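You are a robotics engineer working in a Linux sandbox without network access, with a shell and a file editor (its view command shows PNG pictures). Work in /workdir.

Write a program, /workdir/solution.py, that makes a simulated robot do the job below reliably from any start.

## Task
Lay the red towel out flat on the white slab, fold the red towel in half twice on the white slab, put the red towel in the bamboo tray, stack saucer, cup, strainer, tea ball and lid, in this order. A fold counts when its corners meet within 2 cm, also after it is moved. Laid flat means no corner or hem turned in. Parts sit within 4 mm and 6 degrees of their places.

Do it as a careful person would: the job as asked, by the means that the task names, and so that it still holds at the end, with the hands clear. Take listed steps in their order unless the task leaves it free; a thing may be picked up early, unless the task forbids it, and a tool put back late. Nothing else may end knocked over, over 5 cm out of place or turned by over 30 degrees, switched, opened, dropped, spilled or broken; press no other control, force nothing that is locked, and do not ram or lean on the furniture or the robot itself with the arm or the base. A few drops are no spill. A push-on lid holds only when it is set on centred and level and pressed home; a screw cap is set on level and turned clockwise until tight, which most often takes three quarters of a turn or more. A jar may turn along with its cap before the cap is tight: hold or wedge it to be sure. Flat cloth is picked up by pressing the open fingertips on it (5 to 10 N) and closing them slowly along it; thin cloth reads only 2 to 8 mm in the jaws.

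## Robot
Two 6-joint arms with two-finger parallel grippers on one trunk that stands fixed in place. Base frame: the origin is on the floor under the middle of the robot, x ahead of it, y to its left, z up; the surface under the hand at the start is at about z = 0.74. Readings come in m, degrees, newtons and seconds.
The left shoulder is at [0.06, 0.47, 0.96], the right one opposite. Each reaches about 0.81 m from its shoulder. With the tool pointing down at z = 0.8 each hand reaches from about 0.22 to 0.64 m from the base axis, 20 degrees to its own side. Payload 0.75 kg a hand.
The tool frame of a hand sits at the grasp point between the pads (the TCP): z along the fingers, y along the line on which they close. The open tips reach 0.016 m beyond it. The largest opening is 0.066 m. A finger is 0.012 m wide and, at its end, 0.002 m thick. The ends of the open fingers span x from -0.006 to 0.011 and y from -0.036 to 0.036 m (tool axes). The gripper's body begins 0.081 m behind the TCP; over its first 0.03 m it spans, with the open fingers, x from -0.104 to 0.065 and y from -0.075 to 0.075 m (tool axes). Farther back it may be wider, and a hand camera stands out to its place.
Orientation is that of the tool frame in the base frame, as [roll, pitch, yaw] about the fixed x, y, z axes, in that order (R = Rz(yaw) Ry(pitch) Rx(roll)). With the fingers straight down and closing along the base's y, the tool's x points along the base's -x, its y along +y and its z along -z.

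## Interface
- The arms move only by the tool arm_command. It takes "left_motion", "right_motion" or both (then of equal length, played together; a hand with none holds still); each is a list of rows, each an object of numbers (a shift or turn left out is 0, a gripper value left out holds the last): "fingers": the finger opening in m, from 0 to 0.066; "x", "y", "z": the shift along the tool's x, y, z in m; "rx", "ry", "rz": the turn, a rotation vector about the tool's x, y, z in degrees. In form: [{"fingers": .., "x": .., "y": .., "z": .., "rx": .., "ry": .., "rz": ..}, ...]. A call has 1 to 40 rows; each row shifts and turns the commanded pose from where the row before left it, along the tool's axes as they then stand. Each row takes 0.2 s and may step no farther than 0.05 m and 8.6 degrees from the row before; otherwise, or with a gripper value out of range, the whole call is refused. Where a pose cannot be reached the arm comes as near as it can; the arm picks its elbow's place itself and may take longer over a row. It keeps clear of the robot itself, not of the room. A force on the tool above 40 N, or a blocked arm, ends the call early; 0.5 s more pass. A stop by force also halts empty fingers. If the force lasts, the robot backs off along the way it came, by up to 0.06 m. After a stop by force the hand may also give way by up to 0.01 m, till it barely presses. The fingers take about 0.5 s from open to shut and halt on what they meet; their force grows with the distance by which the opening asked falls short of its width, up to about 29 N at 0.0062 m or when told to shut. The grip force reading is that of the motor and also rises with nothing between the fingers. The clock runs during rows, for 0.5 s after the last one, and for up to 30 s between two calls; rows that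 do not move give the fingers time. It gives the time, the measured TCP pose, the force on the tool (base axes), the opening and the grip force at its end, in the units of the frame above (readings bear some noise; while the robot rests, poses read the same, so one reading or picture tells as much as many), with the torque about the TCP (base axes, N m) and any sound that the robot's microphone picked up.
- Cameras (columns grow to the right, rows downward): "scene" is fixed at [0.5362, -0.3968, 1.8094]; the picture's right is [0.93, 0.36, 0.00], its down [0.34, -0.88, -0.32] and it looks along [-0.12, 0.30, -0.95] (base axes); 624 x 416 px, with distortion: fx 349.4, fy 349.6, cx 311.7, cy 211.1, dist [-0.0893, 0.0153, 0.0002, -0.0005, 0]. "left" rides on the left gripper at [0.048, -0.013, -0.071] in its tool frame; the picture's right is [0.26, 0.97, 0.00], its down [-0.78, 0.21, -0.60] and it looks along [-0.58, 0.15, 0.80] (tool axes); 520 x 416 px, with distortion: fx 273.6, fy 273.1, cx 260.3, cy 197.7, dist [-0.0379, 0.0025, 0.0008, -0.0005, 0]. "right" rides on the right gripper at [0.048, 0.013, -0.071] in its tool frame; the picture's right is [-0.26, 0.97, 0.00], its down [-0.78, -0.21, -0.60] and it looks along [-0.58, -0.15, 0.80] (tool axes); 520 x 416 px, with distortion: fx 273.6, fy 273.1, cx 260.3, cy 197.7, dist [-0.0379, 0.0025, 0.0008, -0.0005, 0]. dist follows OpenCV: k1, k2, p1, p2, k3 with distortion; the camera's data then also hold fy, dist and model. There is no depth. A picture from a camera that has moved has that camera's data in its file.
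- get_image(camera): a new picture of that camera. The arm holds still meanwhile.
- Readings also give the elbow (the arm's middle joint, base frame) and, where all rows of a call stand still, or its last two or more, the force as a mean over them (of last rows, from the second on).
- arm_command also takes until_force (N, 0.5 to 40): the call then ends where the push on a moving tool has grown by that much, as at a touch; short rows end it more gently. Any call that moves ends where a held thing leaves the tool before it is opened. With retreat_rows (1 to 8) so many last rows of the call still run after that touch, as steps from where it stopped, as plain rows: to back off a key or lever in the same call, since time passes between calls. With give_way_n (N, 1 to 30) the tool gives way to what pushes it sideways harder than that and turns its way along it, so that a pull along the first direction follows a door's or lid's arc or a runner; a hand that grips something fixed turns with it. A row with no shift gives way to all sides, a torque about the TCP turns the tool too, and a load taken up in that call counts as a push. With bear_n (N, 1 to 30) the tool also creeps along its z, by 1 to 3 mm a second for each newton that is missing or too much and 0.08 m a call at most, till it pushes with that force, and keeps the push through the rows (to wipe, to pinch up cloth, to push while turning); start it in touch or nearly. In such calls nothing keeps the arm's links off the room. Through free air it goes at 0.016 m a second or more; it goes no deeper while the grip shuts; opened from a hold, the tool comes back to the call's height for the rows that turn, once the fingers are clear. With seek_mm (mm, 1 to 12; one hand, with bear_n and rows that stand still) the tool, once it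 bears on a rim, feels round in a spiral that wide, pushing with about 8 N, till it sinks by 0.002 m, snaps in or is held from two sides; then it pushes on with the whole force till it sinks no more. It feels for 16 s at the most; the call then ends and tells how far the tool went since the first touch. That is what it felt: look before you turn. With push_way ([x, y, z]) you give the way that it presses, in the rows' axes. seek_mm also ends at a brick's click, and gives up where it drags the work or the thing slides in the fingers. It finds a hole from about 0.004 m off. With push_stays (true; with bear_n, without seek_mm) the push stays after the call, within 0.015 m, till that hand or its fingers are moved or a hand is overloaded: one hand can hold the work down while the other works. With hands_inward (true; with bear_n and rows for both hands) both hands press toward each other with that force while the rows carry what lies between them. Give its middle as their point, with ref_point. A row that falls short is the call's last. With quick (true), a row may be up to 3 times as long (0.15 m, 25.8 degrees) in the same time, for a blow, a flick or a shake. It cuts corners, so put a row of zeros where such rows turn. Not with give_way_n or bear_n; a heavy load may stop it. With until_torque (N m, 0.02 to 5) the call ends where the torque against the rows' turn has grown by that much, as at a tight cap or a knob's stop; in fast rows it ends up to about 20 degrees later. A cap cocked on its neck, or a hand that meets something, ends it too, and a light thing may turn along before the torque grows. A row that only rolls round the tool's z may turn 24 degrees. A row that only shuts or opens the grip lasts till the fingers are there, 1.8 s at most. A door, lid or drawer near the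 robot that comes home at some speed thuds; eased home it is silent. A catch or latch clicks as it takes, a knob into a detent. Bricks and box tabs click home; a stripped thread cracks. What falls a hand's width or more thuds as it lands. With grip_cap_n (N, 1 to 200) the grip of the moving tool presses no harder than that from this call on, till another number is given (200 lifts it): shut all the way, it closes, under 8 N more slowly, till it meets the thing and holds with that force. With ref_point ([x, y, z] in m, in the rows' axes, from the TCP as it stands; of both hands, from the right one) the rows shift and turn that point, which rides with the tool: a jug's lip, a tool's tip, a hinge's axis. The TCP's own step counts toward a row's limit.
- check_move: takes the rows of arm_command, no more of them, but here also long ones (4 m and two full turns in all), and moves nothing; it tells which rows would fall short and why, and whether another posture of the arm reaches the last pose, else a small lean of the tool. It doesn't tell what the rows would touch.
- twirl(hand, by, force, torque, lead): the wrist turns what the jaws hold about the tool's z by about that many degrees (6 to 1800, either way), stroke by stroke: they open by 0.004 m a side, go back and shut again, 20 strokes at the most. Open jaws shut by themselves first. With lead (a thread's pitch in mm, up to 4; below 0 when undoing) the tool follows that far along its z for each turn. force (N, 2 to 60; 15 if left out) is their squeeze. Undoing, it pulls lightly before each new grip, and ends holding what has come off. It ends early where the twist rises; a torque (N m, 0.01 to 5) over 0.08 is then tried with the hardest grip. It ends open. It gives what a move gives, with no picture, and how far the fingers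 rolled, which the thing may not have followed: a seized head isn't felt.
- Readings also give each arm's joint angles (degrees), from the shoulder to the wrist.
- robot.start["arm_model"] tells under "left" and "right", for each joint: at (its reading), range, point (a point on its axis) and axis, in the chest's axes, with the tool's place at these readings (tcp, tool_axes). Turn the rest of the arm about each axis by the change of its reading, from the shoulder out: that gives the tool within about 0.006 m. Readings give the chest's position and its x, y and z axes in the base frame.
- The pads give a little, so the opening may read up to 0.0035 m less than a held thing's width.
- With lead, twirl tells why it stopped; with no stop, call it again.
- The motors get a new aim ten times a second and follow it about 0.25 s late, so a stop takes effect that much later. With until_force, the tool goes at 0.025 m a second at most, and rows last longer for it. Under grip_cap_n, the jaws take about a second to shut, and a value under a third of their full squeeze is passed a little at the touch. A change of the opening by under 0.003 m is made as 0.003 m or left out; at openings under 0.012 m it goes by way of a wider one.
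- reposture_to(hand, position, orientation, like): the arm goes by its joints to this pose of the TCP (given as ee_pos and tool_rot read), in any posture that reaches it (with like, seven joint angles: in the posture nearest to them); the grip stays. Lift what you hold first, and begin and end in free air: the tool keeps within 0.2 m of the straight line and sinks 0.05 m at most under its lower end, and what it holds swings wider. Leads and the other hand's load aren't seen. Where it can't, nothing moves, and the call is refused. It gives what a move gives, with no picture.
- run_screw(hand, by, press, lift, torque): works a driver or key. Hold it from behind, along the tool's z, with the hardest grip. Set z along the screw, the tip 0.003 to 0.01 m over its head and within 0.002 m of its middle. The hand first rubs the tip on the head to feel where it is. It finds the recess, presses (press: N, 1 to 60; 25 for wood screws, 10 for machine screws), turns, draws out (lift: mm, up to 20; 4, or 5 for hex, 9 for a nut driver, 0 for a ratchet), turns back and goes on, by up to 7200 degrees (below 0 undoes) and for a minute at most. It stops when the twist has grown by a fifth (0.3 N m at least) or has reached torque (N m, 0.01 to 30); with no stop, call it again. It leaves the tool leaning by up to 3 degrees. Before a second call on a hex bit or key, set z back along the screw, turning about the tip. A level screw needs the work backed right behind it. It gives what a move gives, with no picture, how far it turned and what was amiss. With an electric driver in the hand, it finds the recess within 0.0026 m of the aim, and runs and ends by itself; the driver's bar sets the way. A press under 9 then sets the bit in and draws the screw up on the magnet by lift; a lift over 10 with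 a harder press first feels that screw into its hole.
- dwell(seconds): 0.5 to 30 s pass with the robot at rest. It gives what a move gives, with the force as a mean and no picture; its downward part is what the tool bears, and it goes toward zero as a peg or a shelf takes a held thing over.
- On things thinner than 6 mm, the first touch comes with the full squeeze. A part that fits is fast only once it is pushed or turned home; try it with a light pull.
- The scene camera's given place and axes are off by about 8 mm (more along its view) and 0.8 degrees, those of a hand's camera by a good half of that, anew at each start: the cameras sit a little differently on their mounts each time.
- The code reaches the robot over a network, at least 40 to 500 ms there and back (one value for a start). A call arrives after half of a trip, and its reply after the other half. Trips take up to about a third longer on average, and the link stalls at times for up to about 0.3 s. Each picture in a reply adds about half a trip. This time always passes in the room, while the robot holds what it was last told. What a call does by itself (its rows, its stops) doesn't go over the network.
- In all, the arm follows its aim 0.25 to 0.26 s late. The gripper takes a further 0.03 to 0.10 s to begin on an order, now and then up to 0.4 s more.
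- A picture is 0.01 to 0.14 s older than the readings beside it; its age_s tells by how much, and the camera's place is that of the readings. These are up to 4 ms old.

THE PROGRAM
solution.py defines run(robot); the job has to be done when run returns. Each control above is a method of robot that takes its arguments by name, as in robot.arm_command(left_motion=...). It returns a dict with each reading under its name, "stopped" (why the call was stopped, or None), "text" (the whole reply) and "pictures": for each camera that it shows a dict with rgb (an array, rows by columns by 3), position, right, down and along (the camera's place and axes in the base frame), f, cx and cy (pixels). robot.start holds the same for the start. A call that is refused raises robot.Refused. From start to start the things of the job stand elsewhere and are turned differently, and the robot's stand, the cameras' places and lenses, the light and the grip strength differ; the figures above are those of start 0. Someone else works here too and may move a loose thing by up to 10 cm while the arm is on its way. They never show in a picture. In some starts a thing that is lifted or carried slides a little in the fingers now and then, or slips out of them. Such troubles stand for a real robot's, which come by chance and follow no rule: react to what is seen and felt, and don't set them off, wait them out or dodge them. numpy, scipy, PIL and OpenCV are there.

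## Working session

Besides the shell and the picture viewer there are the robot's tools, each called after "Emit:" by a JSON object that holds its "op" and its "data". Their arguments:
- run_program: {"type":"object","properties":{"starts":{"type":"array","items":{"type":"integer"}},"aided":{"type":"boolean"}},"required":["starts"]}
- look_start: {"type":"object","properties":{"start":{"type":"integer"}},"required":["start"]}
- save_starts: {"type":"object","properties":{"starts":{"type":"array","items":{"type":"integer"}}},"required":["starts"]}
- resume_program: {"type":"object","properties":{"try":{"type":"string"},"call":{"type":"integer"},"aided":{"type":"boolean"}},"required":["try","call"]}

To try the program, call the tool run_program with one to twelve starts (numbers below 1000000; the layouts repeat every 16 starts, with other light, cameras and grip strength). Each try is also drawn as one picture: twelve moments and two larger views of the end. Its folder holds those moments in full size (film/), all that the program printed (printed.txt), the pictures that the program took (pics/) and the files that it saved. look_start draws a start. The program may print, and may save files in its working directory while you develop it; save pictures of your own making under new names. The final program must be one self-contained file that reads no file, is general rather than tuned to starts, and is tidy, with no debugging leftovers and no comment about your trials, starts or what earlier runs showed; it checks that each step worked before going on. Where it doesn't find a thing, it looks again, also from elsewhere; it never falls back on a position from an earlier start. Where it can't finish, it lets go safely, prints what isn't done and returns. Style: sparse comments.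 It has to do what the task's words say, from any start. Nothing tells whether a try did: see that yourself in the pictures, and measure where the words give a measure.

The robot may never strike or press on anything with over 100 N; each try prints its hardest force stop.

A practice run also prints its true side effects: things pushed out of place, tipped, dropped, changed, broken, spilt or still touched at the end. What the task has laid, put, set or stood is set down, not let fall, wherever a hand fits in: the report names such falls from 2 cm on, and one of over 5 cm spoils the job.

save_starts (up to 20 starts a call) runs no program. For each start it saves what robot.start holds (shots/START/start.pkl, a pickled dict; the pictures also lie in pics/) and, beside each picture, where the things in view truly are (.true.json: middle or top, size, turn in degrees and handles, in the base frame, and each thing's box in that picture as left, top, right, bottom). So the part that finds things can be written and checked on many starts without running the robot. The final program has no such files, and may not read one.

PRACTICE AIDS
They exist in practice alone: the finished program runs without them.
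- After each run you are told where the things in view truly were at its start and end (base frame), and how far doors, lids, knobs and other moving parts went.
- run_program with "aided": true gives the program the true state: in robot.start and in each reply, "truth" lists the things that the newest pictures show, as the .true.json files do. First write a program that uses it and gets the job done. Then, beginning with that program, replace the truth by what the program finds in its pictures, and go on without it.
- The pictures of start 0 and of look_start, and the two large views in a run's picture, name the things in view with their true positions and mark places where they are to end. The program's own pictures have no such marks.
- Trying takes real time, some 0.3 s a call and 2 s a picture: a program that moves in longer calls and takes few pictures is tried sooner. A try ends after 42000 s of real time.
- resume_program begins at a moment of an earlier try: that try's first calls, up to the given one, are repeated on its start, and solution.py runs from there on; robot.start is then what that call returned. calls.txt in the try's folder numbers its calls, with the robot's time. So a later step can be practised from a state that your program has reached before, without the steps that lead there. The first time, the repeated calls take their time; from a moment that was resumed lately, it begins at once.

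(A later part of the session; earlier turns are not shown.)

```bash
cd /workdir && cat src/flat.py
```

```text
# ---------------------------------------------------------------- laying the towel flat

DIAGONAL = float(np.hypot(LONG, SHORT))
BLUNT = np.array([113.0, 120, 120, 113])
SKEW = -0.004       # lengthens the packet's lowest layer, which always lands a little slack


def lane(rig):
    """Where the middle between the hands keeps clear of the tea things."""
    return min(rig.slab[1] - 0.02, rig.border - 0.25, 0.02)


def near_hem(rig):
    return max(rig.slab[0] - 0.195, 0.275)


def end_of(rig, top, way):
    """The cloth's farthest point that way with room for a hand, and the way into the cloth from there."""
    cloth = top.points
    free = cloth[has_room(rig, cloth)]
    if not len(free):
        raise Slip
    point = free[np.argmax(free @ way)]
    return point, unit(cloth[np.linalg.norm(cloth - point, axis=1) < 0.045].mean(0) - point)


def straddling(rig, h, p, inward):
    """A pose with the fingertips level, on both sides of the line from p inward as nearly as the arm can."""
    p = at(p, rig.table)
    off = wrap(heading(inward) - h.bearing(p), 180)
    for share in np.linspace(1, 0, 10):
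        yaw = h.bearing(p) + share * off
        tilt = h.tilt_for(p, yaw)
        if tilt is not None and abs(tilt) <= (20 if share else 46):
            return p, tool(yaw, tilt)
    raise Slip


def take_open_corner(rig, top):
    """Grips a corner that lies open to view. Gives the hand, or None."""
    def handy(c, h):
        return has_room(rig, c.point) and dist(c.point + BITE * c.inward, h.shoulder) < 0.69

    for guess in [c for c in find_corners(top) if handy(c, nearer_hand(rig, c.point))][:3]:
        h = nearer_hand(rig, guess.point)
        park(rig, [other(rig, h)])
        for c in find_corners(hover(rig, {h: guess.point + BITE * guess.inward})[h]):
            if c.flaw < 1.2 and handy(c, h):
                if pinch(rig, {h: straddling(rig, h, c.point + (BITE + c.ear / 2) * c.inward, c.inward)}):
                    return h
                let_go(rig, [h])
                break


def take_end(rig, h, guess, way):
    """Grips the cloth at its farthest point that way."""
    for bite in (BITE, BITE + 0.01, BITE + 0.02):
        for _ in range(4):
            point, inward = end_of(rig, hover(rig, {h: guess})[h], way)
            guess, moved = point, dist(point, guess)
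            if moved < 0.03:
                break
        print('   end', point[:2], from_corner(rig, point)) #D
        if pinch(rig, {h: straddling(rig, h, point + bite * inward, inward)}):
            return
        let_go(rig, [h])
    raise Slip


def take_near_end(rig, top):
    way = unit([-1.0, -0.2, 0])
    point = end_of(rig, top, way)[0]
    h = nearer_hand(rig, point)
    park(rig, [other(rig, h)])
    take_end(rig, h, point, way)
    return h


def take_top_layer(rig, top):
    """Grips the top layer near the packet's open corner. Gives the hand, or None."""
    point, inward = end_of(rig, top, direction(30))
    spot = point + 0.056 * inward
    h, in_tray = nearer_hand(rig, spot), rig.slab[1] - spot[1] > 0.33
    return h if Ridge(rig, spot, h.bearing(spot) - 90, {h: 0.0}).peel(0.004 + 0.006 * in_tray) else None


def hang_length(rig, h):
    """How far the towel hangs down from this hand, as the other hand sees it."""
    watcher = other(rig, h)
    rig.go({watcher: carry(watcher, [0.36, 0.4 * watcher.side, rig.table + 0.24], 35, -100 * watcher.side)})
    view, drops = rig.look(watcher), np.arange(0.1, 0.5, 0.003)
    pixels = view.pixels(h.tip - drops[:, None, None] * UP + np.arange(-0.12, 0.12, 0.003)[:, None] * direction(0))
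    red = (redness(sample(view.rgb.astype(np.float32), pixels) / view.white) > 0.25) & view.within(pixels)
    patches, count = ndimage.label(ndimage.binary_dilation(ndimage.binary_opening(red), iterations=3))
    return drops[(patches == 1 + np.bincount(patches.ravel())[1:].argmax()).any(1)].max() if count else 0.3


def trail(rig, h):
    """Lets the towel hang out from the hand, and draws its tail out on the table. Gives its length, the tail's likely place and its way."""
    near = np.array([nearest_x(rig) + 0.02, min(-0.14 * h.side, rig.border - 0.06), rig.table])
    far = at([near[0] + 0.235, min(near[1] + 0.3 * h.side, rig.border - 0.08)], rig.table)
    draw(rig, [{h: carry(h, p, tilt)} for p, tilt in ((at(h.tip, max(h.tip[2], rig.table + 0.15)), 15),
                                                      (at((h.tip + near) / 2, rig.table + 0.47), 35), (near + 0.49 * UP, 45))])
    length = np.clip(hang_length(rig, h) + 0.02, 0.22, DIAGONAL - BITE)
    print('  hangs %.3f' % length, lowest(rig, h)) #D
    draw(rig, [{h: carry(h, near + share * (far - near) + (length - sunk) * UP, tilt)} for share, sunk, tilt in
               ((0, -0.02, 45), (0.32, 0.025, 40), (0.74, 0.1, 35), (1, 0.18, 30))], step=0.02)
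    return length, near + np.interp(length, (0.22, 0.35), (0.55, 0.37)) * (far - near), unit(near - far)


def abreast(rig, x, height, width, tilt):
    return {h: carry(h, [x, lane(rig) + h.side * width / 2, rig.table + height], tilt, -50 * h.side) for h in rig.hands}


def stretch(rig, height, least, most, by_way_of=()):
    """Draws the towel taut between the hands. Gives their distance."""
    x = nearest_x(rig) + 0.275
    raised = {h: carry(h, at(h.tip, max(h.tip[2], rig.table + 0.14)), 10) for h in rig.hands}
    draw(rig, [raised] + [abreast(rig, x - back, height + rise, least, tilt) for back, rise, tilt in (*by_way_of, (0, 0, 35))], step=0.025)
    for width in np.arange(least + 0.02, most + 0.001, 0.02):
        draw(rig, [abreast(rig, x, height, width, 35)], step=0.006, free=False)
        if width - dist(rig.left.tip, rig.right.tip) > 0.014:
            break
    print('  taut %.3f' % dist(rig.left.tip, rig.right.tip), held_corners(rig)) #D
    return dist(rig.left.tip, rig.right.tip)


def swing_down(rig, x, height, width):
    """Swings the towel that hangs from this height onto the table so that it trails, and draws it toward the robot up to x."""
    draw(rig, [abreast(rig, x + 0.24, height + rise, width, 35) for rise in (0.015, 0)], rest=4)
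    draw(rig, [abreast(rig, x + ahead, height - drop, width, tilt) for ahead, drop, tilt in
               ((0.31, -0.003, 35), (0.375, -0.006, 35), (0.26, 0.055, 30), (0.165, 0.145, 20), (0.115, 0.2, 15))], step=0.15, turn=20, quick=True)
    draw(rig, [abreast(rig, x + ahead, low, width + 0.004, tilt) for ahead, low, tilt in ((0.05, 0.04, 10), (0, 0.013, 3))], step=0.018)


def take_diagonal(rig, h):
    """Hung up by any point, the towel has a corner lowest. The hands take that in turn till they hold a diagonal, and lay it down."""
    for turn in range(6):
        length, tail, way = trail(rig, h)
        if length < 0.32:
            put_down_at = carry(h, at(h.tip, rig.table + 0.03))
            draw(rig, [{h: put_down_at}])
            let_go(rig, [h])
            tail = end_of(rig, stand_back(rig), way)[0]
            h = nearer_hand(rig, tail - [0, 0.08 * h.side, 0])
            take_end(rig, h, tail, way)
            continue
        take_end(rig, other(rig, h), tail, way)
        width = stretch(rig, 0.27, 0.34 if length > 0.4 else 0.26, 0.44, ((0.19, -0.06, 20), (0.25, 0.03, 25)))
        draw(rig, [abreast(rig, nearest_x(rig) + ahead, height, width - 0.01, tilt) for ahead, height, tilt in
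                   ((0.315, 0.23, 35), (0.235, 0.16, 30), (0.075, 0.05, 10), (0.015, 0.015, 0))], step=0.02)
        if width > DIAGONAL - 0.06 - 0.012 * turn:
            return
        let_go(rig, [h])
        park(rig, [h])
        h = other(rig, h)
    raise Slip


def peak_way(h):
    return unit([1.0, 0.6 * h.side, 0])


def take_long_edge(rig):
    """Laid down by its diagonal the towel has two peaks. The stripes tell the upper one, which the hand on its side takes."""
    top = overview(rig)
    middle = at((rig.left.tip + rig.right.tip) / 2, top.origin[2])
    grain = top.grain(middle + np.mgrid[0.05:0.125:0.002, -0.045:0.045:0.002, 0:1].reshape(3, -1).T)[0]
    peaks = {h: end_of(rig, top, peak_way(h))[0] for h in rig.hands}
    h = min(peaks, key=lambda h: abs(wrap(grain - heading(peaks[h] - other(rig, h).tip), 90)))
    let_go(rig, [h])
    take_end(rig, h, peaks[h], peak_way(h))


def lay_out(rig):
    swing_down(rig, near_hem(rig) + 0.025, 0.297, stretch(rig, 0.33, 0.28, 0.38) - 0.011)
    let_go(rig, rig.hands)


def sweep(rig, h, origin, yaw, pin, path, gap):
    """One hand holds the towel down at pin while this one's fingertips graze it along the same threads.

    Places are (way from origin toward yaw, way to this hand's side, height)."""
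    holder = other(rig, h)

    def pose(hand, place, lift=0.0):
        p = at(origin + place[0] * direction(yaw) + place[1] * direction(yaw + 90 * h.side), rig.table + place[2] + lift)
        p[:2] = max(p[0], 0.272), min(p[1], rig.border - 0.035)
        if hand is holder:
            return p, hand.lean(p, 0.3 * hand.bearing(p) - 63 * hand.side, 30), gap if pin[0] == 0 else 0.036
        along_hem = path[0][0] == path[1][0]
        R = tool(yaw - 90 * h.side, np.interp(place[1], (0.04, 0.19), (25, -10))) if along_hem else tool(yaw + 25 * h.side)
        return p, h.ease(p, R, 2), gap

    rig.go({holder: pose(holder, pin, 0.08), h: pose(h, path[0], 0.08)})
    rig.go({holder: pose(holder, pin), h: pose(h, path[0], 0.012)}, step=0.014, free=False)
    rig.go({holder: pose(holder, pin)}, rest=1, press=9)
    rig.go({h: [pose(h, place) for place in path]}, step=0.012, free=False)
    print('  swept', h.name, len(path), ((holder.tip - pose(holder, pin)[0]) * 1000).round(1), ((h.tip - h.goal[0]) * 1000).round(1)) #D
    rig.go({holder: pose(holder, pin, 0.08), h: pose(h, path[-1], 0.08)})


def sweep_out(rig, sheet, k, height):
    """Sweeps along the long hem over corner k, out over the left (4) or right side (5), or out over the near hem (6)."""
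    print('  HEM', k) #D
    if k < 4:
        side = 3 if k in (0, 3) else 1
        (middle, way), inside, end = sheet.lines[side], 0.026 * (2 - side), LONG / 2 + max(sheet.lack[side], 0) / 2 + 0.01
        if side == 1:
            middle, way = sheet.lines[3][0] - sheet.depth * direction(heading(sheet.lines[3][1]) - 90), sheet.lines[3][1]
        sweep(rig, rig.hands[k // 2], middle, heading(way) - 90, (inside, -0.13, 0), [(inside, 0.02 * side, height), (inside, end, height)], 0.036)
    elif k < 6:
        sweep(rig, rig.hands[k - 4], sheet.middle, sheet.yaw, (0, -0.12, 0), [(0, 0.06, height), (0, LONG / 2 + sheet.waist[1] / 2, height)], OPEN)
    else:
        (middle, way), start = sheet.lines[3], min(2 * (SHORT - sheet.depth) + 0.028, 0.09)
        sweep(rig, other(rig, nearer_hand(rig, middle)), middle, heading(way) - 90, (-0.026, -0.012, 0), [(start - SHORT, 0, height), (0.005 - SHORT, 0, height)], 0.06)


def inward_at(points, k):
    return unit(unit(points[k - 1] - points[k]) + unit(points[k - 3] - points[k]))


def close_corners(rig, guesses, pairs=((0, 3), (1, 2))):
    """Where the corners lie as seen from close by, and their angles: a curled or tucked one is blunt."""
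    points, angles = guesses.copy(), np.full(4, 180.0)
    for pair in pairs:
        tops = hover(rig, {h: guesses[k] + 0.015 * inward_at(guesses, k) for h, k in zip(rig.hands, pair)})
        for h, k in zip(rig.hands, pair):
            for line in sorted(tops[h].outlines(), key=len)[-1:]:
                end = int(np.argmin(line @ inward_at(guesses, k) + (np.linalg.norm(line - guesses[k], axis=1) > 0.045)))
                meeting = Corner(tops[h], line, end).point
                points[k] = meeting if dist(meeting, line[end]) < 0.02 else line[end]
                angles[k] = ndimage.minimum_filter1d(angles_of(line, 24), 11, mode='wrap')[end]
    t = truth(rig, reply=rig.seen); c = t and mine(rig, t['own_corners']) #D
    print('   angles', angles.round().tolist(), t and [((d - p) * 1000).round().astype(int).tolist() for p in points for d in [min(c, key=lambda d: dist(d, p))]]) #D
    return points, angles


def iron(rig, points, pair):
    """Strokes two corners flat with the outer fingertips, and bends them back against their curl."""
    def poses(*path):
        goals = {}
        for h, k in zip(rig.hands, pair):
            inward = inward_at(points, k)
            R = h.ease(points[k], tool(heading(inward) + 90 * h.side))
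            goals[h] = [(at(points[k] + (inside + gap / 2) * inward, rig.table + height), R, gap) for inside, height, gap in path]
        return goals

    rig.go(poses((0.04, 0.06, 0.05), (0.04, 0.012, 0.05)))
    rig.settle(rig.hands)
    rig.go(poses((0.024, 0.006, 0.05), (0.012, 0.003, 0.05), (0.005, 0.001, 0.05)), step=0.006, free=False)
    print('   iron', [((h.tip - h.goal[0]) * 1000).round(1) for h in rig.hands]) #D
    rig.go(poses((0.005, 0, 0.05), (0.005, 0, 0.05), (0.015, 0, 0.04)), press=2.5)
    rig.go(poses((0.015, 0.05, 0.04)), step=0.015)


def unskew(rig, points, skew):
    """Draws the towel out along its shorter diagonal, which is 2 * skew short of the one from the far left corner."""
    ends = dict(zip(rig.hands, (1, 3) if skew > 0 else (0, 2)))

    def poses(out, height):
        spots = {h: points[k] + 0.032 * inward_at(points, k) + out * unit(points[k] - points[k - 2]) for h, k in ends.items()}
        return {h: (*carry(h, at(p, rig.table + height)), 0.012) for h, p in spots.items()}

    for height, step in ((0.06, 0.03), (0.012, 0.03), (0, 0.005)):
        rig.go(poses(0, height), step=step, free=height > 0)
    rig.go(poses(0, 0), rest=1, press=3)
    before = dist(rig.left.tip, rig.right.tip)
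    for out in abs(skew) / 2 + np.arange(0.001, 0.012, 0.0012):
        rig.go(poses(out, 0), step=0.002, rest=1, press=3)
        if dist(rig.left.tip, rig.right.tip) - before > abs(skew) + 0.002:
            break
    print('   drawn %.1f of %.1f' % ((dist(rig.left.tip, rig.right.tip) - before) * 1000, out * 2000)); rig.look(None, 'drawn'); skew_now(rig, 'held', None) #D
    rig.go({h: (h.tip + 0.06 * UP,) for h in rig.hands}, step=0.015)


def square_up(rig, sheet):
    """Slides the towel to where both hands can work on it. Gives it as it lies then."""
    middle, yaw, _ = edge_between(*sheet.corners[[0, 3]])
    goal = at([near_hem(rig) + SHORT, lane(rig)], middle[2])
    if abs(yaw) > 11:
        slide(rig, (middle, yaw), (goal, 0.0), {h: (-0.11, 0.13 * h.side) for h in rig.hands})
        return Sheet(stand_back(rig))
    return pull(rig, sheet, goal - middle) if dist(middle, goal) > 0.035 else sheet


def onto_slab(rig, sheet):
    if abs(sheet.yaw) > 11 or abs(sheet.middle[0] - near_hem(rig) - SHORT / 2) > 0.035:
        sheet = square_up(rig, sheet)
    for _ in range(2):
        spots = (sheet.corners - rig.slab) @ about_z(rig.slab_yaw)
        room = at(np.array(SLAB) / 2 - 0.004, 1)
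        shift = np.maximum(-room - spots.min(0), 0) + np.minimum(room - spots.max(0), 0)
        shift[1] = min(shift[1], rig.border - 0.015 - sheet.corners[:, 1].max())
        if np.linalg.norm(shift) > 0.007:
            sheet = pull(rig, sheet, shift)
    return sheet


def lies_open(points, angles):
    short = np.tile([SHORT, LONG], 2) - np.linalg.norm(points - np.roll(points, -1, 0), axis=1)
    print('   short', (short * 1000).round()) #D
    return np.all(angles <= BLUNT) and short.max() < 0.013


def touch_up(rig, sheet):
    """Irons the corners of a towel that lies nearly flat, and draws it square. Gives the corners and their angles."""
    points, angles = close_corners(rig, sheet.corners)
    for sharp in (0, 107, 109):
        if np.all(angles <= BLUNT + [0, 18, 18, 0]) and angles[1:3].max() > sharp:
            iron(rig, points, (1, 2))
            points, angles = close_corners(rig, points, ((1, 2), (0, 3)))
    if lies_open(points, angles):
        iron(rig, points, (0, 3))
        for pulls_left in (2, 1, 0):
            points, angles = close_corners(rig, points)
            skew = (dist(points[0], points[2]) - dist(points[1], points[3])) / 2 - SKEW
            skew_now(rig, 'shear', skew + SKEW) #D
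            if abs(skew) < 0.003 or not pulls_left:
                break
            unskew(rig, points, skew)
    return points, angles


def smooth(rig):
    """Sweeps out the worst corner or side, ever closer to the table, for as long as that helps. Gives the flat towel's corners, or None."""
    before, vain, patience, last = np.full(7, np.inf), np.zeros(7, int), [1, 2, 2, 1, 1, 1, 2], None
    for steps_left in range(9, -1, -1):
        sheet = Sheet(stand_back(rig))
        if sheet.share < (0.58 if last is None else 0.68) or abs(sheet.lack[3]) > 0.1:
            break
        sheet = onto_slab(rig, sheet) if sheet.share > 0.955 else square_up(rig, sheet)
        flaws = np.maximum(sheet.lack, 0) + 0.5 * sheet.dents
        faults = np.r_[flaws + np.roll(flaws, 1) + 0.001 * np.maximum(sheet.angles - 105, 0), [2 * sheet.waist[1]] * 2, 8 * (SHORT - 0.006 - sheet.depth)]
        if sheet.share > 0.955 and sheet.lack.max() < 0.025 and sheet.dents.max() < 0.022 and max(sheet.waist) < 0.013:
            points, angles = touch_up(rig, sheet)
            if lies_open(points, angles):
                overview(rig) #D
                return points
            if any(angles[k] > BLUNT[k] and vain[k] + (k == last) >= patience[k] for k in range(4)):
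                break
            faults[:4] += 0.06 * (angles > BLUNT)
        if last is not None:
            vain[last] += faults[last] > 0.8 * before[last]
        worth = faults * [0.7, 1, 1, 0.7, 1, 1, 1] * (vain < patience) * 0.7 ** vain
        last, before = int(worth.argmax()), faults
        if worth[last] < 0.45 * faults.max() or vain.sum() > 3 or not steps_left:
            break
        sweep_out(rig, sheet, last, 0.0008 if vain[last] else 0.002)


def turn_over(rig, sheet, folded=False):
    """Lays the towel out anew by its far hem. Folds and pleats fall out, and what was tucked under comes to lie on top."""
    points = close_corners(rig, sheet.corners, [(0, 3)])[0]
    ridge = across(rig, *(points[k] + 0.034 * unit(points[j] - points[k]) for k, j in ((0, 1), (3, 2))))
    print('TURN') #D
    if folded:
        ridge.tighten(-0.015)
        if not ridge.peel(0.002):
            raise Slip
    else:
        ridge.take()
    ridge.lead([(0, 0.04, 0), (-0.03, 0.15, 20), (-0.06, 0.25, 40)], 0.022)
    ridge.lay([0.348, lane(rig)], 180.0, 0.23, (52, 31, 20, ROLL))
    ridge.release()


def strip_in(top):
    """The towel, if it lies folded once."""
    box = box_of(top)
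    side = max(box[1] - box[0], box[2] - box[1], key=np.linalg.norm)
    strip = Sheet(top, STRIP, wrap(heading(side) + 115, 180) - 25)
    return strip if 0.85 < strip.share < 1.2 and np.abs(strip.lack).max() < 0.045 else None


def flatten(rig, folded):
    top = stand_back(rig)
    strip = folded and strip_in(top)
    if strip:
        if abs(strip.yaw) > 15:
            strip = turn_strip(rig, strip, at([near_hem(rig) + 0.15, lane(rig)], rig.table), 0.0)
        turn_over(rig, strip, True)
    elif Sheet(top).share < 0.9 or not folded:
        take_diagonal(rig, folded and take_top_layer(rig, top) or take_open_corner(rig, top) or take_near_end(rig, top))
        take_long_edge(rig)
        lay_out(rig)
    for turns_left in range(3, -1, -1):
        corners = smooth(rig)
        if corners is not None:
            return corners
        sheet = Sheet(stand_back(rig))
        if sheet.share < 0.66 or abs(sheet.lack[3]) > 0.07 or not turns_left:
            raise Slip
        turn_over(rig, square_up(rig, sheet))
```

```bash
cd /workdir && cat src/base.py src/towel.py src/ridge.py
```

```text
from functools import cached_property

import numpy as np
import cv2
from scipy import ndimage, optimize
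from scipy.spatial.transform import Rotation as Rot

TIP = np.array([0.003, 0.0, 0.016])     # middle of the fingertips, tool axes
UPPER, FORE, WRIST = np.array([0.0595, 0.0, 0.3]), 0.3, 0.2
LOW = np.radians([-170, -100, 24, -170, 16, -172])
HIGH = np.radians([170, 68, 174, 170, 123, 172])
BAND = np.radians([0.12, 0.7, 0.4, 0.25, 0.22, 0.15])      # how far friction holds a joint behind its order
STIFF = np.array([45.0, 160, 140, 12, 35, 12])              # N m a radian
BODY_BALLS = [(x, y, -0.089, 0.017) for x in (-0.014, 0.014) for y in (-0.06, -0.03, 0, 0.03, 0.06)] + \
             [(-0.085, 0, -0.115, 0.031), (-0.045, 0, -0.125, 0.02), (0, 0, -0.125, 0.032), (0, 0, -0.16, 0.032)]
FINGER_BALLS = [(0.003, 0.001, 0.011, 0.006), (0.002, 0.005, -0.004, 0.011), (0.001, 0.008, -0.027, 0.018), (0, 0.008, -0.055, 0.027)]
SHUT_FINGERS = np.array([(x, s * y, z) for s in (-1, 1) for xs, y, z in (((-2, 9), 4, 16), ((-12, 14), 17, -14), ((-28, 26), 42, -45)) for x in xs]) / 1000
OPEN = 0.066
SLAB = (0.4, 0.5)
UP = np.array([0.0, 0.0, 1.0])


class Trouble(Exception):
    pass


class Slip(Exception):
    pass


# ---------------------------------------------------------------- geometry

def unit(v):
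    v = np.asarray(v, float)
    return v / max(np.linalg.norm(v), 1e-9)


def dist(a, b):
    return float(np.linalg.norm(np.asarray(a)[:2] - np.asarray(b)[:2]))


def heading(v):
    return np.degrees(np.arctan2(v[1], v[0]))


def direction(deg):
    return np.array([np.cos(np.radians(deg)), np.sin(np.radians(deg)), 0.0])


def wrap(angle, period=360.0):
    return (angle + period / 2) % period - period / 2


def at(p, z):
    return np.array([p[0], p[1], z], float)


def about_y(a):
    c, s = np.cos(a), np.sin(a)
    return np.array([[c, 0, s], [0, 1, 0], [-s, 0, c]])


def about_z(a):
    c, s = np.cos(a), np.sin(a)
    return np.array([[c, -s, 0], [s, c, 0], [0, 0, 1]])


def turned(vector):
    return cv2.Rodrigues(np.array(vector, float))[0]


def turn_between(Ra, Rb):
    return Rot.from_matrix(Ra.T @ Rb).as_rotvec()


def tool(yaw, tilt=0.0, spin=0.0):
    """Fingers down, leaning by tilt toward the heading yaw and closing across it, then spun about their own axis."""
    return about_z(np.radians(yaw)) @ about_y(np.radians(180 - tilt)) @ about_z(np.radians(spin))


# ---------------------------------------------------------------- arms

class Hand:
    """Poses are those of the fingertips' middle; joint vectors are in radians, without the offsets the motors don't see."""

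    def __init__(self, name, start):
        self.name, self.side = name, 1.0 if name == 'left' else -1.0
        self.shoulder = np.array(start['chest position'], float) + start['arm_model'][name]['point'][1]
        self.offset, self.shift = np.zeros(6), np.zeros(3)
        self.mount = self.load = None
        self.read(start)
        self.order = self.aim = self.slack = self.q

    def links(self, q):
        upper = about_z(q[0]) @ about_y(q[1])
        fore = upper @ about_y(q[2])
        R = fore @ about_z(q[3]) @ about_y(q[4]) @ about_z(q[5])
        elbow = self.shoulder + self.shift + upper @ UPPER
        wrist = elbow + FORE * fore[:, 2]
        return elbow, wrist, wrist + WRIST * R[:, 2], R

    def forward(self, q):
        _, _, tcp, R = self.links(q)
        return tcp + R @ TIP, R

    def inverse(self, tip, R, near):
        w = tip - R @ TIP - WRIST * R[:, 2] - self.shoulder - self.shift
        upper, crook = np.linalg.norm(UPPER), np.arctan2(UPPER[0], UPPER[2])
        bend = np.arccos(np.clip((w @ w - upper ** 2 - FORE ** 2) / (2 * upper * FORE), -1, 1))
        rise = np.arctan2(np.hypot(w[0], w[1]), w[2]) - np.arctan2(FORE * np.sin(bend), upper + FORE * np.cos(bend))
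        arm = [np.arctan2(w[1], w[0]), rise - crook, bend + crook]
        M = (about_z(arm[0]) @ about_y(arm[1] + arm[2])).T @ R
        a, b, c = np.arctan2(M[1, 2], M[0, 2]), np.arccos(np.clip(M[2, 2], -1, 1)), np.arctan2(M[2, 1], -M[2, 0])
        return near + wrap(np.array(arm + [a, b, c]) - near, 2 * np.pi)

    def read(self, reply):
        n, s = self.name, -self.side
        j = reply[n + '_joint angles']
        R = Rot.from_euler('xyz', reply[n + '_tool_rot'], degrees=True).as_matrix()
        rough = np.radians([s * j[0], j[1], j[3], s * j[4], j[5], s * j[6]])
        fine = self.inverse(reply[n + '_ee_pos'] + self.shift + R @ TIP, R, rough)
        self.q = fine if np.abs(fine - rough).max() < 0.01 else rough
        self.gap, self.grip, self.force = reply[n + '_finger_gap'], reply[n + '_grip_force'], np.array(reply[n + '_ft_force'], float)

    def order_for(self, aim, gain=1.0):
        """The order that brings the joints to aim: friction holds each a dead band behind its order, at slack."""
        change = aim - self.slack
        moves = np.abs(change) > 0.15 * BAND
        self.slack = np.where(moves, self.slack + change, self.slack)
        self.order = np.where(moves, self.slack + np.sign(change) * BAND - (1 - gain) * change, self.order)
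        self.aim = aim
        return self.order

    def row(self, a, b):
        (_, _, p, R), (_, _, p2, R2) = self.links(a), self.links(b)
        return [*map(float, R.T @ (p2 - p)), *map(float, np.degrees(turn_between(R, R2)))]

    def pushing(self, q, force):
        """The aim at which the soft joints push with this force where the fingertips are held up at q."""
        tip = self.forward(q)[0]
        return q + np.array([(self.forward(q + 1e-4 * e)[0] - tip) @ force for e in np.eye(6)]) / 1e-4 / STIFF

    @property
    def pose(self):
        return self.forward(self.q + self.offset)

    @property
    def tip(self):
        return self.pose[0]

    @property
    def goal(self):
        return self.forward(self.aim + self.offset)

    def bearing(self, p):
        return heading(np.asarray(p)[:2] - self.shoulder[:2])

    def reaches(self, tip, R, spare=0.0):
        q = self.inverse(np.asarray(tip, float), R, np.array([0, 0, 1, 0, 1.0, 0]))
        return bool(np.all(q > LOW + np.radians(spare)) and np.all(q < HIGH - np.radians(spare)))

    def tilt_for(self, tip, yaw, wish=0.0):
        """The tilt nearest to wish with which tip is reached with ease, or None."""
        tilts = sorted(np.arange(-45.0, 80.0), key=lambda t: abs(t - wish))
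        return next((t for t in tilts if self.reaches(tip, tool(yaw, t), 4)), None)

    def lean(self, tip, yaw=None, wish=0.0):
        yaw = self.bearing(tip) if yaw is None else yaw
        tilt = self.tilt_for(tip, yaw, wish)
        if tilt is None:
            raise Trouble(f'the {self.name} hand does not reach {np.round(tip, 2)}')
        return tool(yaw, tilt)

    def ease(self, tip, R, spare=4.0):
        """R, leant toward or away from the shoulder by as little as the reach needs."""
        axis = np.cross(direction(self.bearing(tip)), UP)
        for tilt in sorted(np.radians(np.arange(-60.0, 80.0, 2)), key=abs):
            if self.reaches(tip, turned(tilt * axis) @ R, spare):
                return turned(tilt * axis) @ R
        raise Trouble(f'the {self.name} hand does not reach {np.round(tip, 2)}')

    def balls(self, tip, R, gap=OPEN):
        """Centres and radii of balls that fill the hand and the forearm."""
        fingers = [(x, s * (gap / 2 + y), z, r) for s in (-1, 1) for x, y, z, r in FINGER_BALLS]
        own = np.array(BODY_BALLS + fingers + [(0.05, -0.013 * self.side, -0.073, 0.017)])
        elbow, wrist, tcp, _ = self.links(self.inverse(np.asarray(tip, float), R, np.array([0, 0, 1, 0, 1.0, 0])))
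        return np.r_[tcp + own[:, :3] @ R.T, np.linspace(wrist, elbow, 7)], np.r_[own[:, 3], [0.035] * 7]


def space(a, b):
    """Least distance between two sets of balls."""
    return float((np.linalg.norm(a[0][:, None] - b[0], axis=2) - a[1][:, None] - b[1]).min())


class Rig:
    def __init__(self, robot):
        self.robot = robot
        self.left, self.right = Hand('left', robot.start), Hand('right', robot.start)
        self.hands = (self.left, self.right)
        self.last = robot.start
        self.table = 0.74
        self.scene = self.slab = self.slab_yaw = self.border = self.tray_home = None
        self.white, self.leeway = {}, 0.0

    def command(self, **arguments):
        """True if all rows were played."""
        try:
            self.last = self.robot.arm_command(**arguments)
        except self.robot.Refused:
            print('!! refused', sys.exc_info()[1]) #D
            return False
        for h in self.hands:
            h.read(self.last)
        return not (self.last['stopped'] or 'short by' in self.last['text'])

    def spacing(self, steps):
        states = {h: steps.get(h, (h.q, None)) for h in self.hands}
        return space(*(h.balls(*h.forward(q + h.offset), opening or h.gap) for h, (q, opening) in states.items()))

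    def send(self, tracks, free=True, gain=1.0, **options):
        """tracks: hand -> [(joints, opening)], one a row. True if all rows were played."""
        rows, longest = {h: [] for h in tracks}, np.array([0.045, 7.8]) * (3.28 if options.get('quick') else 1)
        if min(self.spacing(dict(zip(tracks, steps))) for steps in zip(*tracks.values())) < min(self.spacing({}) - 0.004, 0):
            raise Trouble('the hands would meet')
        for steps in zip(*tracks.values()):
            before = {h: h.order for h in tracks}
            moves = {h: h.order_for(aim, gain) - before[h] for h, (aim, _) in zip(tracks, steps)}
            for n in range(1, 200):
                parts = [[h.row(before[h] + moves[h] * k / n, before[h] + moves[h] * (k + 1) / n) for k in range(n)] for h in tracks]
                if np.all(np.linalg.norm(np.reshape(parts, (-1, 2, 3)), axis=2) < longest):
                    break
            for h, own, (_, opening) in zip(tracks, parts, steps):
                grip = {} if opening is None else {'fingers': float(np.clip(opening, 0, OPEN))}
                rows[h] += [dict(zip(('x', 'y', 'z', 'rx', 'ry', 'rz'), row), **grip) for row in own]
        played = all(self.command(**{h.name + '_motion': r[k:k + 40] for h, r in rows.items()}, **options) for k in range(0, len(rows[h]), 40))
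        for h in tracks:
            if not played:
                h.order = h.aim = h.slack = h.q
            elif free:
                h.order, h.slack = h.order + h.q - h.slack, h.q
        return played

    def go(self, goals, step=0.03, turn=6.0, rest=0, press=0.0, slant=0.0, **options):
        """goals: hand -> (tip, rotation, opening) or a list of such; None keeps a value. The hands move together."""
        goals = {h: g if isinstance(g, list) else [g] for h, g in goals.items()}
        tracks = {h: [] for h in goals}
        now = {h: h.goal for h in goals}
        for k in range(len(next(iter(goals.values())))):
            legs, n = {}, 1
            for h, g in goals.items():
                tip, R, opening = (tuple(g[k]) + (None, None))[:3]
                tip, R = now[h][0] if tip is None else np.asarray(tip, float), now[h][1] if R is None else R
                legs[h] = (*now[h], tip, turn_between(now[h][1], R), opening)
                n = max(n, np.linalg.norm(tip - now[h][0]) / step, np.degrees(np.linalg.norm(legs[h][3])) / turn)
                now[h] = (tip, R)
            n = int(np.ceil(n - 1e-6))
            for h, (a, Ra, b, w, opening) in legs.items():
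                for i in range(1, n + 1):
                    near, tip = (tracks[h][-1][0] if tracks[h] else h.aim) + h.offset, a + (b - a) * i / n
                    q = h.inverse(tip, h.ease(tip, Ra @ turned(w * i / n), 0), near)
                    tracks[h].append((q - h.offset, opening))
        if press:
            tracks, options['free'] = {h: [(h.pushing(q, press * (slant - UP)), opening) for q, opening in t] for h, t in tracks.items()}, False
        return self.send({h: t + [t[-1]] * rest for h, t in tracks.items()}, **options)

    def settle(self, hands, within=0.0015, tries=3, height=None):
        """Repeats the last aim till the fingertips are there, within that much aside and that height."""
        for _ in range(tries):
            off = [h for h in hands if dist(h.tip, h.goal[0]) > within or abs(h.tip[2] - h.goal[0][2]) > (height or within)]
            if off:
                self.send({h: [(h.aim, None)] * 2 for h in off}, gain=0.5)

    def fingers(self, hands, opening, **options):
        """Moves only the fingers, and waits till they stand."""
        for _ in range(6):
            before = [h.gap for h in hands]
            self.command(**{h.name + '_motion': [{'fingers': float(opening)}] for h in hands}, **options)
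            if all(abs(h.gap - gap) < 0.0004 or abs(h.gap - opening) < 0.001 for h, gap in zip(hands, before)):
                break

    def picture(self, camera):
        return self.robot.get_image(camera=camera)['pictures'][camera]

    def look(self, hand=None):
        return self.place(View(self.picture(hand.name if hand else 'scene'), hand))

    def place(self, view):
        hand = view.hand
        if self.scene is None:
            return view
        view.white = self.white[hand]
        view.clear = np.ones(view.rgb.shape[:2], np.uint8)
        if hand:
            _, _, tcp, R = hand.links(hand.q + hand.offset)
            view.p, view.R = tcp + R @ hand.mount[0], R @ hand.mount[1]
            if hand.gap > 0.02:
                view.clear[hand.fingers] = 0
            else:
                cv2.fillConvexPoly(view.clear, cv2.convexHull(view.pixels(tcp + SHUT_FINGERS @ R.T).astype(np.int32)), 0)
        else:
            view.p, view.R = self.scene
        return view


# ---------------------------------------------------------------- handling the towel

BITE = 0.022        # how far inside a corner the fingers close


def holds(h):
    return 0.0007 < h.gap < 0.016


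def other(rig, h):
    return rig.right if h is rig.left else rig.left


def nearer_hand(rig, p):
    return min(rig.hands, key=lambda h: dist(h.shoulder, p))


def nearest_x(rig):
    return max(rig.slab[0] - 0.2, 0.245)


def has_room(rig, points):
    """Whether a hand there keeps clear of the robot's stand and the tea things."""
    return (points[..., 0] > nearest_x(rig) - 0.015) & (points[..., 1] < rig.border - 0.03)


def carry(h, p, tilt=0.0, yaw=None):
    p = np.array(p, float)
    return p, h.lean(p, yaw, tilt)


def draw(rig, path, **options):
    """Moves hands that hold the towel through these poses. Raises Slip if one loses it."""
    for _ in range(3):
        played = rig.go({h: [poses[h] for poses in path] for h in path[0]}, **options)
        if not all(holds(h) for h in path[0]):
            print('   SLIP', [(h.gap, h.tip) for h in path[0]]) #D
            raise Slip
        if played:
            break
        path = path[int(np.argmin([sum(np.linalg.norm(h.tip - poses[h][0]) for h in poses) for poses in path])):]


def with_towel(top):
    if not list(top.outlines()):
        raise Trouble('the towel was not found')
    return top


def overview(rig, height=0.001):
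    return with_towel(Top(rig.look(), rig.slab + [0, -0.1, height], 0.56, 0.002))


def stand_back(rig, height=0.001):
    """An overview with the hands out of the way. Notes how far the tea things reach onto the slab."""
    park(rig)
    top = overview(rig, height)
    dark = (top.rgb[..., 0] < 0.6) & top.seen & ~top.shaped(top.cloth, cv2.MORPH_DILATE, 0.012)
    slab = cv2.fillConvexPoly(np.zeros(dark.shape, np.uint8), top.pixels(rectangle(rig.slab, rig.slab_yaw, SLAB, 0)).astype(np.int32), 1)
    patches, count = ndimage.label(top.shaped(dark & (slab > 0), cv2.MORPH_OPEN, 0.014))
    spans = [top.places(np.argwhere(patches == k + 1)[:, ::-1])[:, 1] - rig.slab[1] for k in range(count)]
    rig.border = rig.slab[1] + max(min([0.24] + [y.min() for y in spans if y.max() > 0.235]), 0.12)
    return top


def facing(h, p, distance=0.12):
    """A pose from which the open fingers point at p."""
    tools = [tool(h.bearing(p), tilt) for tilt in sorted(range(-40, 60, 2), key=abs)]
    R = next((R for R in tools if h.reaches(p - distance * R[:, 2], R, 4)), None)
    if R is None:
        raise Slip
    return p - distance * R[:, 2], R, OPEN


def hover(rig, spots):
    """A close view of each hand's spot."""
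    rig.go({h: facing(h, at(p, rig.table)) for h, p in spots.items()})
    return {h: Top(rig.look(h), at(p, rig.table + 0.001), 0.15, 0.001) for h, p in spots.items()}


def squeeze(rig, hands):
    """Jaws that meet soft cloth early stop with little force; shut anew, they press it flat."""
    for _ in range(2):
        weak = [h for h in hands if holds(h) and h.grip < 12]
        if weak:
            rig.go({h: (None, None, h.gap + 0.003) for h in weak}, free=False)
            rig.go({h: (None, None, 0) for h in weak}, rest=1, free=False)


def pinch(rig, poses, force=1.0):
    """Gathers the cloth with the fingertips on the table, and eases off to shut them."""
    rig.go({h: [(p + 0.05 * UP, R, OPEN), (p + 0.012 * UP, R)] for h, (p, R) in poses.items()})
    rig.settle(poses, 0.002)
    rig.go({h: (p - 0.002 * UP, R) for h, (p, R) in poses.items()}, step=0.005, free=False)
    down = {h: h.aim for h in poses}
    e1 = {h: h.tip - poses[h][0] for h in poses} #D
    for _ in range(3):
        rows = int(max(h.gap for h in poses) / 0.009) + 1
        if rig.send({h: [(h.pushing(down[h], -force * UP), w) for w in [None, *np.linspace(h.gap, 0.014, rows + 1)[1:]]] for h in poses}, free=False):
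            break
    for _ in range(3):
        if rig.send({h: [(down[h], 0)] * 2 for h in poses}, free=False):
            break
    g0 = {h: (h.gap, h.grip) for h in poses} #D
    squeeze(rig, poses)
    for h in poses: print('  pinch', h.name, poses[h][0][:2], 'tilt %.0f' % np.degrees(np.arccos(-poses[h][1][2, 2])), 'down', (e1[h] * 1000).round(1), 'shut', ((h.tip - poses[h][0]) * 1000).round(1), 'gap', h.gap, h.grip, g0[h], 't', rig.last['clock']) #D
    return all(holds(h) for h in poses)


def let_go(rig, hands):
    rig.go({h: [(None, None, max(h.gap, 0.012)), (None, None, max(h.gap, 0.024)), (h.tip + 0.05 * UP,),
                (*carry(h, at(h.tip, max(h.tip[2] + 0.05, rig.table + 0.12))), OPEN)] for h in hands}, step=0.02)


def put_down(rig):
    """Draws what the hands hold down onto the table and lets go."""
    holding = [h for h in rig.hands if holds(h)]
    for hands in [h for h in rig.hands if h not in holding], holding:
        if hands and hands is holding and hands[0].tip[2] > rig.table + 0.04:
            middle = np.mean([h.tip for h in hands], 0)
            end = at([0.3 if middle[0] > 0.42 else 0.5, 0.06 * sum(h.side for h in hands) - 0.02], rig.table + 0.03)
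            rig.go({h: (h.tip + end - middle,) for h in hands}, step=0.02, free=False)
        if hands:
            rig.fingers(hands, 0.03)
            rig.go({h: (at(h.tip, max(h.tip[2], rig.table + 0.14)),) for h in hands})
            park(rig, hands)


def slide(rig, start, goal, spots):
    """Moves the towel from start to goal (centre, heading) under fingertips pressed on each hand's spot (ahead, left)."""
    def poses(share, height):
        centre, yaw = (a + share * (b - a) for a, b in zip(start, goal))
        taut = 1 + 0.04 * share * (len(spots) - 1)
        places = {h: at(centre + ahead * direction(yaw) + taut * left * direction(yaw + 90), rig.table + height) for h, (ahead, left) in spots.items()}
        return {h: (p, h.ease(p, tool(yaw - (start[1] + goal[1]) / 2 - 45 * h.side), 1), 0.03) for h, p in places.items()}

    for height in (0.08, 0.015):
        rig.go(poses(0, height))
    rig.go(poses(0, -0.004), step=0.006, free=False)
    rig.go({h: [poses(share, -0.004)[h] for share in (0.33, 0.67, 1)] for h in spots}, step=0.01, free=False)
    rig.go(poses(1, 0.06), step=0.015)


def pull(rig, sheet, shift):
    """Draws the spread towel along the table by its leading side. Gives it as it lies then."""
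    centre, spot = sheet.corners.mean(0), unit(at(shift, 0)) * [0.07, 0.15, 0]
    slide(rig, (centre, 0.0), (centre + shift + 0.008 * unit(shift), 0.0), {nearer_hand(rig, centre + spot + shift): spot[:2]})
    return Sheet(stand_back(rig))


def turn_strip(rig, strip, centre, yaw):
    slide(rig, (strip.middle, strip.yaw), (centre, yaw), {h: (0, 0.13 * h.side) for h in rig.hands})
    return Sheet(stand_back(rig, 0.004), STRIP, yaw)


# ---------------------------------------------------------------- lifting the towel by a line

ROLL = 36.0
PRESS = 4.5


class Ridge:
    """A line of the towel across the heading yaw, which each hand pinches up at its place to the left of the middle."""

    def __init__(self, rig, middle, yaw, places, lean=0.0):
        self.rig, self.middle, self.yaw, self.places = rig, at(middle, rig.table), yaw, places
        self.tools = {}
        for h, left in places.items():
            inward = -np.copysign(90, left - 0.001)
            tilt = h.tilt_for(self.middle + left * direction(yaw + 90), yaw + inward, lean)
            self.tools[h] = tool(inward, 20 if tilt is None else tilt)

    def poses(self, ahead, height, roll=0.0):
        """The jaws stand across the line, and the fingers point back by roll."""
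        poses = {}
        for h, left in self.places.items():
            p = self.middle + ahead * direction(self.yaw) + left * direction(self.yaw + 90) + height * UP
            poses[h] = p, h.ease(p, about_z(np.radians(self.yaw)) @ about_y(np.radians(roll)) @ self.tools[h], 2)
        return poses

    def move(self, path, **options):
        """Along a path of (way ahead, height, roll, gap). Cloth that shifts in the jaws may stop a call."""
        for _ in range(4):
            if self.rig.go({h: [(*self.poses(*point[:3])[h], point[3]) for point in path] for h in self.places}, **options):
                break
            path = path[min(np.argmin([abs(point[3] - h.gap) for point in path]) for h in self.places):]

    def lead(self, path, step=0.014, **options):
        draw(self.rig, [self.poses(*point) for point in path], step=step, **options)

    def pinch(self, gap, floor, press=PRESS, drift=False):
        """Gathers the cloth that lies in this gap."""
        hands = list(self.places)
        self.move([(0, height, 0, gap) for height in (0.07, 0.025)])
        self.move([(0, floor + 0.01, 0, gap)], step=0.006)
        self.rig.settle(hands, 0.0015, height=0.005)
        self.move([(0, floor, 0, gap)], step=0.005, free=False)
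        for h in hands: print('   down', h.name, ((h.tip - h.goal[0]) @ about_z(np.radians(self.yaw)) * 1000).round(1), 'tilt %.0f' % np.degrees(np.arccos(-h.pose[1][2, 2]))) #D
        if drift:
            gap = self.drift(gap, floor)
        self.move([(0, floor, 0, w) for w in (gap, *np.arange(gap, 0.016, -0.0053), 0.014)], press=press)
        for h in hands * drift: self.rig.look(h, 'half shut') #D
        self.move([(0, floor, 0, 0)] * 2, press=min(press, 2), grip_cap_n=200)
        print('   shut', [(h.gap, h.grip) for h in hands]) #D
        squeeze(self.rig, hands)
        self.show('pinched', []); print('   grip', [h.grip for h in hands]) #D

    def drift(self, gap, floor):
        """Closes the jaws slowly while the cloth slides sideways: the table then can't hold a lower layer back. Gives the gap left."""
        goals, start, aside = {h: [] for h in self.places}, self.middle, direction(self.yaw - 90)
        for row, way in enumerate(np.r_[0, np.linspace(0, 0.052, 13)]):
            self.middle = start + way * aside
            for h, pose in self.poses(0, floor).items():
                goals[h].append((*pose, gap if row < 3 else 0.014))
        self.rig.go(goals, press=8, slant=0.2 * aside, grip_cap_n=7)
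        print('   drifted', [(h.gap, h.force[2], ((h.tip - self.poses(0, floor)[h][0]) @ about_z(np.radians(self.yaw)) * 1000).round(1)) for h in self.places]) #D
        return max(h.gap for h in self.places)

    def spread(self, gap, floor, press=PRESS):
        """Undoes a pinch."""
        self.move([(0, floor, 0, w) for w in np.linspace(0.014, gap, 7)], press=press)
        self.move([(0, height, 0, gap) for height in (0.025, 0.07)], step=0.012)

    def take(self, floor=0.001):
        """Pinches up a single layer and draws it taut."""
        for _ in range(3):
            self.pinch(0.047, floor)
            if all(0.0007 < h.gap < 0.0052 for h in self.places):
                return self.tighten(0.006)
            self.spread(0.047, floor)
        raise Slip

    def peel(self, floor):
        """Pinches up the top layer of folded cloth: under a light touch the lower ones stay. True if that worked."""
        for _ in range(3):
            self.pinch(0.047, floor, 1.0)
            gaps = [h.gap for h in self.places]
            if 0.0007 < min(gaps) and max(gaps) < 0.0028:
                return True
            self.spread(0.047, floor, 2.0)
            floor += 0.0015 * (max(gaps) >= 0.0028) - 0.0025 * (min(gaps) <= 0.0007)
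            self.tighten(-0.012 * (max(gaps) >= 0.0028))
        return False

    def tighten(self, by):
        self.places = {h: left - by * h.side for h, left in self.places.items()}

    def hang(self, length, roll=0.0):
        """Lifts the ridge backward, which drags the front half clear of the table without curling it."""
        self.lead([(-back * length, up * length, back * roll) for back, up in ((0.06, 0.2), (0.27, 0.5), (0.54, 0.75), (0.77, 0.9), (0.85, 1.15))])

    def lay(self, end, yaw, length, rolls, low=0.006):
        """Lays the hanging cloth down, so fast at first that it streams behind and lands with its hems trailing."""
        self.middle, self.yaw = at(end, self.rig.table), yaw
        back, height = -0.125 - 0.9 * length, 0.012 + 1.12 * length
        swing = [(back + 0.12, height - 0.058, rolls[1]), (back + 0.215, 0.84 * length - 0.063, rolls[2])]
        self.lead([(back, height + rise, rolls[0]) for rise in (0.01, 0)], 0.02, rest=3)
        self.show('hang', []); t = self.rig.last['clock'] #D
        self.lead(swing, 0.15, turn=25, quick=True)
        print('   flung %.1f' % (self.rig.last['clock'] - t)); self.show('touch', []) #D
        self.lead(np.linspace(swing[1], [0, low, rolls[3]], 4)[1:], 0.016)

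    def steer(self, end, yaw, heights, roll):
        """Draws the ridge along the table to end, turning it to this heading on the way."""
        path = []
        for self.middle, self.yaw, height in zip(*(np.linspace(a, b, len(heights) + 1)[1:] for a, b in ((self.middle, end), (self.yaw, yaw))), heights):
            path.append(self.poses(0, height, roll))
        draw(self.rig, path, step=0.012, turn=4, free=False)

    def wheel(self, pivot, yaw, height):
        """Draws the ridge round a point (behind it, to its left) to this heading."""
        arm, path = np.array([pivot[0], -pivot[1], 0]), []
        centre = self.middle - about_z(np.radians(self.yaw)) @ arm
        for self.yaw in np.linspace(self.yaw, yaw, 6)[1:]:
            self.middle = centre + about_z(np.radians(self.yaw)) @ arm
            path.append(self.poses(0, height))
        draw(self.rig, path, step=0.012, turn=4, free=False)

    def release(self):
        self.move([astride(out, 0.006 + rise, gap) for gap, out, rise in
                   ((0.012, 0, 0), (0.03, 0, 0), (0.03, 0.018, 0.002), (0.03, 0.036, 0.01), (0.03, 0.042, 0.06))], step=0.01, free=False)

    def show(self, tag, hands=True): #D
        layers(self.rig, tag, self.middle, self.yaw) #D
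        for h in (self.places if hands is True else hands): self.rig.look(h, tag) #D


def across(rig, left, right):
    """The ridge between these points of the short edges."""
    middle, yaw, width = edge_between(left, right)
    return Ridge(rig, middle, yaw + 180, {h: (0.027 - width / 2) * h.side for h in rig.hands})


def astride(ahead, height, gap):
    """The rolled jaws with their lower fingertip there."""
    return ahead - np.cos(np.radians(ROLL)) * gap / 2, height + np.sin(np.radians(ROLL)) * gap / 2, ROLL, gap
```

```bash
cd /workdir && cat mk.sh ed.py && ls runs | tail -14 && grep -n "angles\|short\|HEM\|TURN\|FLAT\|iron" runs/173*90*/mine.txt | head -80
```

```text
#!/bin/bash
cd /workdir; f=""; for n in "$@"; do f="$f src/$n.py"; done; cat $f > solution.py; python3 -m py_compile solution.py && date
class F:
    def __init__(s,n): s.n=n if '.' in n else f'/workdir/src/{n}.py'; s.s=open(s.n).read()
    def cut(s,a,b,new=''):
        i=s.s.index(a); j=s.s.index(b,i) if b else len(s.s); s.s=s.s[:i]+new+s.s[j:]; return s.w()
    def rep(s,a,b):
        assert a in s.s,a; s.s=s.s.replace(a,b); return s.w()
    def w(s): open(s.n,'w').write(s.s); return s
172_start78
172_start79
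173_start80
173_start81
173_start82
173_start83
173_start84
173_start85
173_start86
173_start87
173_start88
173_start89
173_start90
173_start91
23:  HEM 1
27:   angles [93.0, 119.0, 89.0, 89.0] [[-1, -1, 9], [-1, -10, 0], [1, -2, 0], [2, 2, 3]]
28:   iron [array([-0.2,  0.7,  1.6]), array([1.5, 1.5, 0.7])]
29:   angles [96.0, 102.0, 93.0, 89.0] [[-2, -1, 10], [-3, 2, 0], [0, -1, 0], [1, 1, 3]]
30:   short [10.  3. -4. -0.]
31:   iron [array([ 4.1, -0.5,  6.6]), array([-1.3,  0.1, -0.7])]
32:   angles [105.0, 98.0, 92.0, 100.0] [[-3, -2, 7], [-3, 1, 0], [0, 0, 0], [3, -1, 0]]
34:   short [13.  5.  4.  1.]
35:  HEM 1
39:   angles [105.0, 94.0, 92.0, 98.0] [[-3, -2, 8], [1, 0, 0], [1, -2, 0], [3, -1, 0]]
40:   iron [array([ 1.8, -0.3, -0. ]), array([ 1.3, -0.3,  1.3])]
41:   angles [105.0, 93.0, 93.0, 97.0] [[-4, -1, 8], [-3, 1, 0], [-1, -1, 0], [3, 0, 0]]
42:   short [6. 4. 2. 5.]
43:   iron [array([ 3.2, -4. ,  7.1]), array([-0.9,  1. ,  0.3])]
44:   angles [106.0, 93.0, 91.0, 106.0] [[-2, 1, 7], [-3, 1, 0], [-3, -1, 0], [2, 1, 0]]
46:   short [12.  6.  4.  4.]
48:FLAT 0.98 0.75 331.2
78:   angles [101.0, 180.0, 180.0, 100.0] [[-3, -1, 11], [129, -20, 6], [133, -5, 2], [-2, 1, 5]]
79:TURN
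90:  HEM 6
98:  HEM 1
102:   angles [100.0, 94.0, 101.0, 91.0] [[1, -4, 13], [-2, -15, 0], [1, 0, 0], [-1, 2, 7]]
103:   iron [array([-0. ,  0.2,  1.3]), array([-0.7,  1.3,  1.3])]
104:   angles [103.0, 98.0, 104.0, 91.0] [[0, -5, 13], [0, -14, 0], [1, -2, 0], [0, 2, 6]]
105:   short [ 9. 22.  1.  1.]
106:   short [ 9. 22.  1.  1.]
107:  HEM 2
111:   angles [103.0, 98.0, 104.0, 93.0] [[0, -5, 13], [0, -14, 0], [0, -2, 0], [-2, 3, 7]]
112:   iron [array([-0. , -2.4,  1.3]), array([0.8, 2. , 0.5])]
113:   angles [103.0, 98.0, 100.0, 93.0] [[0, -3, 13], [0, -15, 0], [-2, -2, 0], [-1, 3, 7]]
114:   short [ 6. 17.  0.  2.]
115:   short [ 6. 17.  0.  2.]
116:  HEM 2
120:   angles [101.0, 97.0, 98.0, 93.0] [[1, -4, 13], [-1, -15, 0], [-1, 0, 0], [-2, 2, 7]]
121:   iron [array([ 1.4, -0.7,  1.1]), array([0.6, 3.9, 0.6])]
122:   angles [103.0, 96.0, 95.0, 93.0] [[4, -6, 13], [0, -15, 0], [-1, -2, 0], [-2, 2, 6]]
123:   short [ 8. 16. -0. -0.]
124:   short [ 8. 16. -0. -0.]
125:  HEM 1
131:   angles [100.0, 100.0, 95.0, 93.0] [[1, -4, 13], [2, -14, 0], [-2, -1, 0], [1, 2, 6]]
132:   iron [array([ 1.4, -2. ,  0.9]), array([1.7, 1.3, 0.5])]
133:   angles [102.0, 101.0, 103.0, 93.0] [[1, -5, 13], [2, -15, 0], [1, -2, 0], [-1, 2, 6]]
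134:   short [ 6. 20. -0.  1.]
135:   short [ 6. 20. -0.  1.]
136:  HEM 2
142:   angles [103.0, 98.0, 99.0, 89.0] [[1, -5, 13], [3, -14, 0], [0, 0, 0], [0, 3, 6]]
143:   iron [array([ 1.3, -0.1,  0.7]), array([ 0.7, -0.3,  0.8])]
144:   angles [103.0, 99.0, 97.0, 91.0] [[2, -6, 13], [3, -16, 0], [-1, -5, 0], [0, 2, 6]]
145:   short [ 7. 21.  1.  0.]
146:   short [ 7. 21.  1.  0.]
151:   angles [103.0, 180.0, 180.0, 91.0] [[1, -3, 13], [3, 3, 0], [1, -2, 0], [-2, 2, 6]]
152:TURN
163:  HEM 6
171:  HEM 2
175:   angles [89.0, 97.0, 88.0, 98.0] [[1, -1, 11], [-4, -1, 0], [-3, 0, 0], [2, 0, 0]]
176:   iron [array([ 0.6, -1.2, -0.1]), array([1.3, 1.3, 1. ])]
177:   angles [89.0, 97.0, 92.0, 101.0] [[1, -1, 11], [-5, -2, 0], [-3, 0, 0], [2, -1, 0]]
178:   short [3. 1. 3. 7.]
179:   iron [array([ 0.1, -2.3,  4.2]), array([1., 2., 3.])]
180:   angles [98.0, 99.0, 90.0, 108.0] [[1, -3, 6], [-5, -2, 0], [-3, 0, 0], [0, 0, 0]]
184:   angles [97.0, 95.0, 91.0, 102.0] [[1, -2, 6], [-4, -1, 0], [-4, 0, 0], [2, 0, 0]]
186:   short [ 6. -3.  4.  0.]
188:FLAT 1.0 0.755 931.3
```

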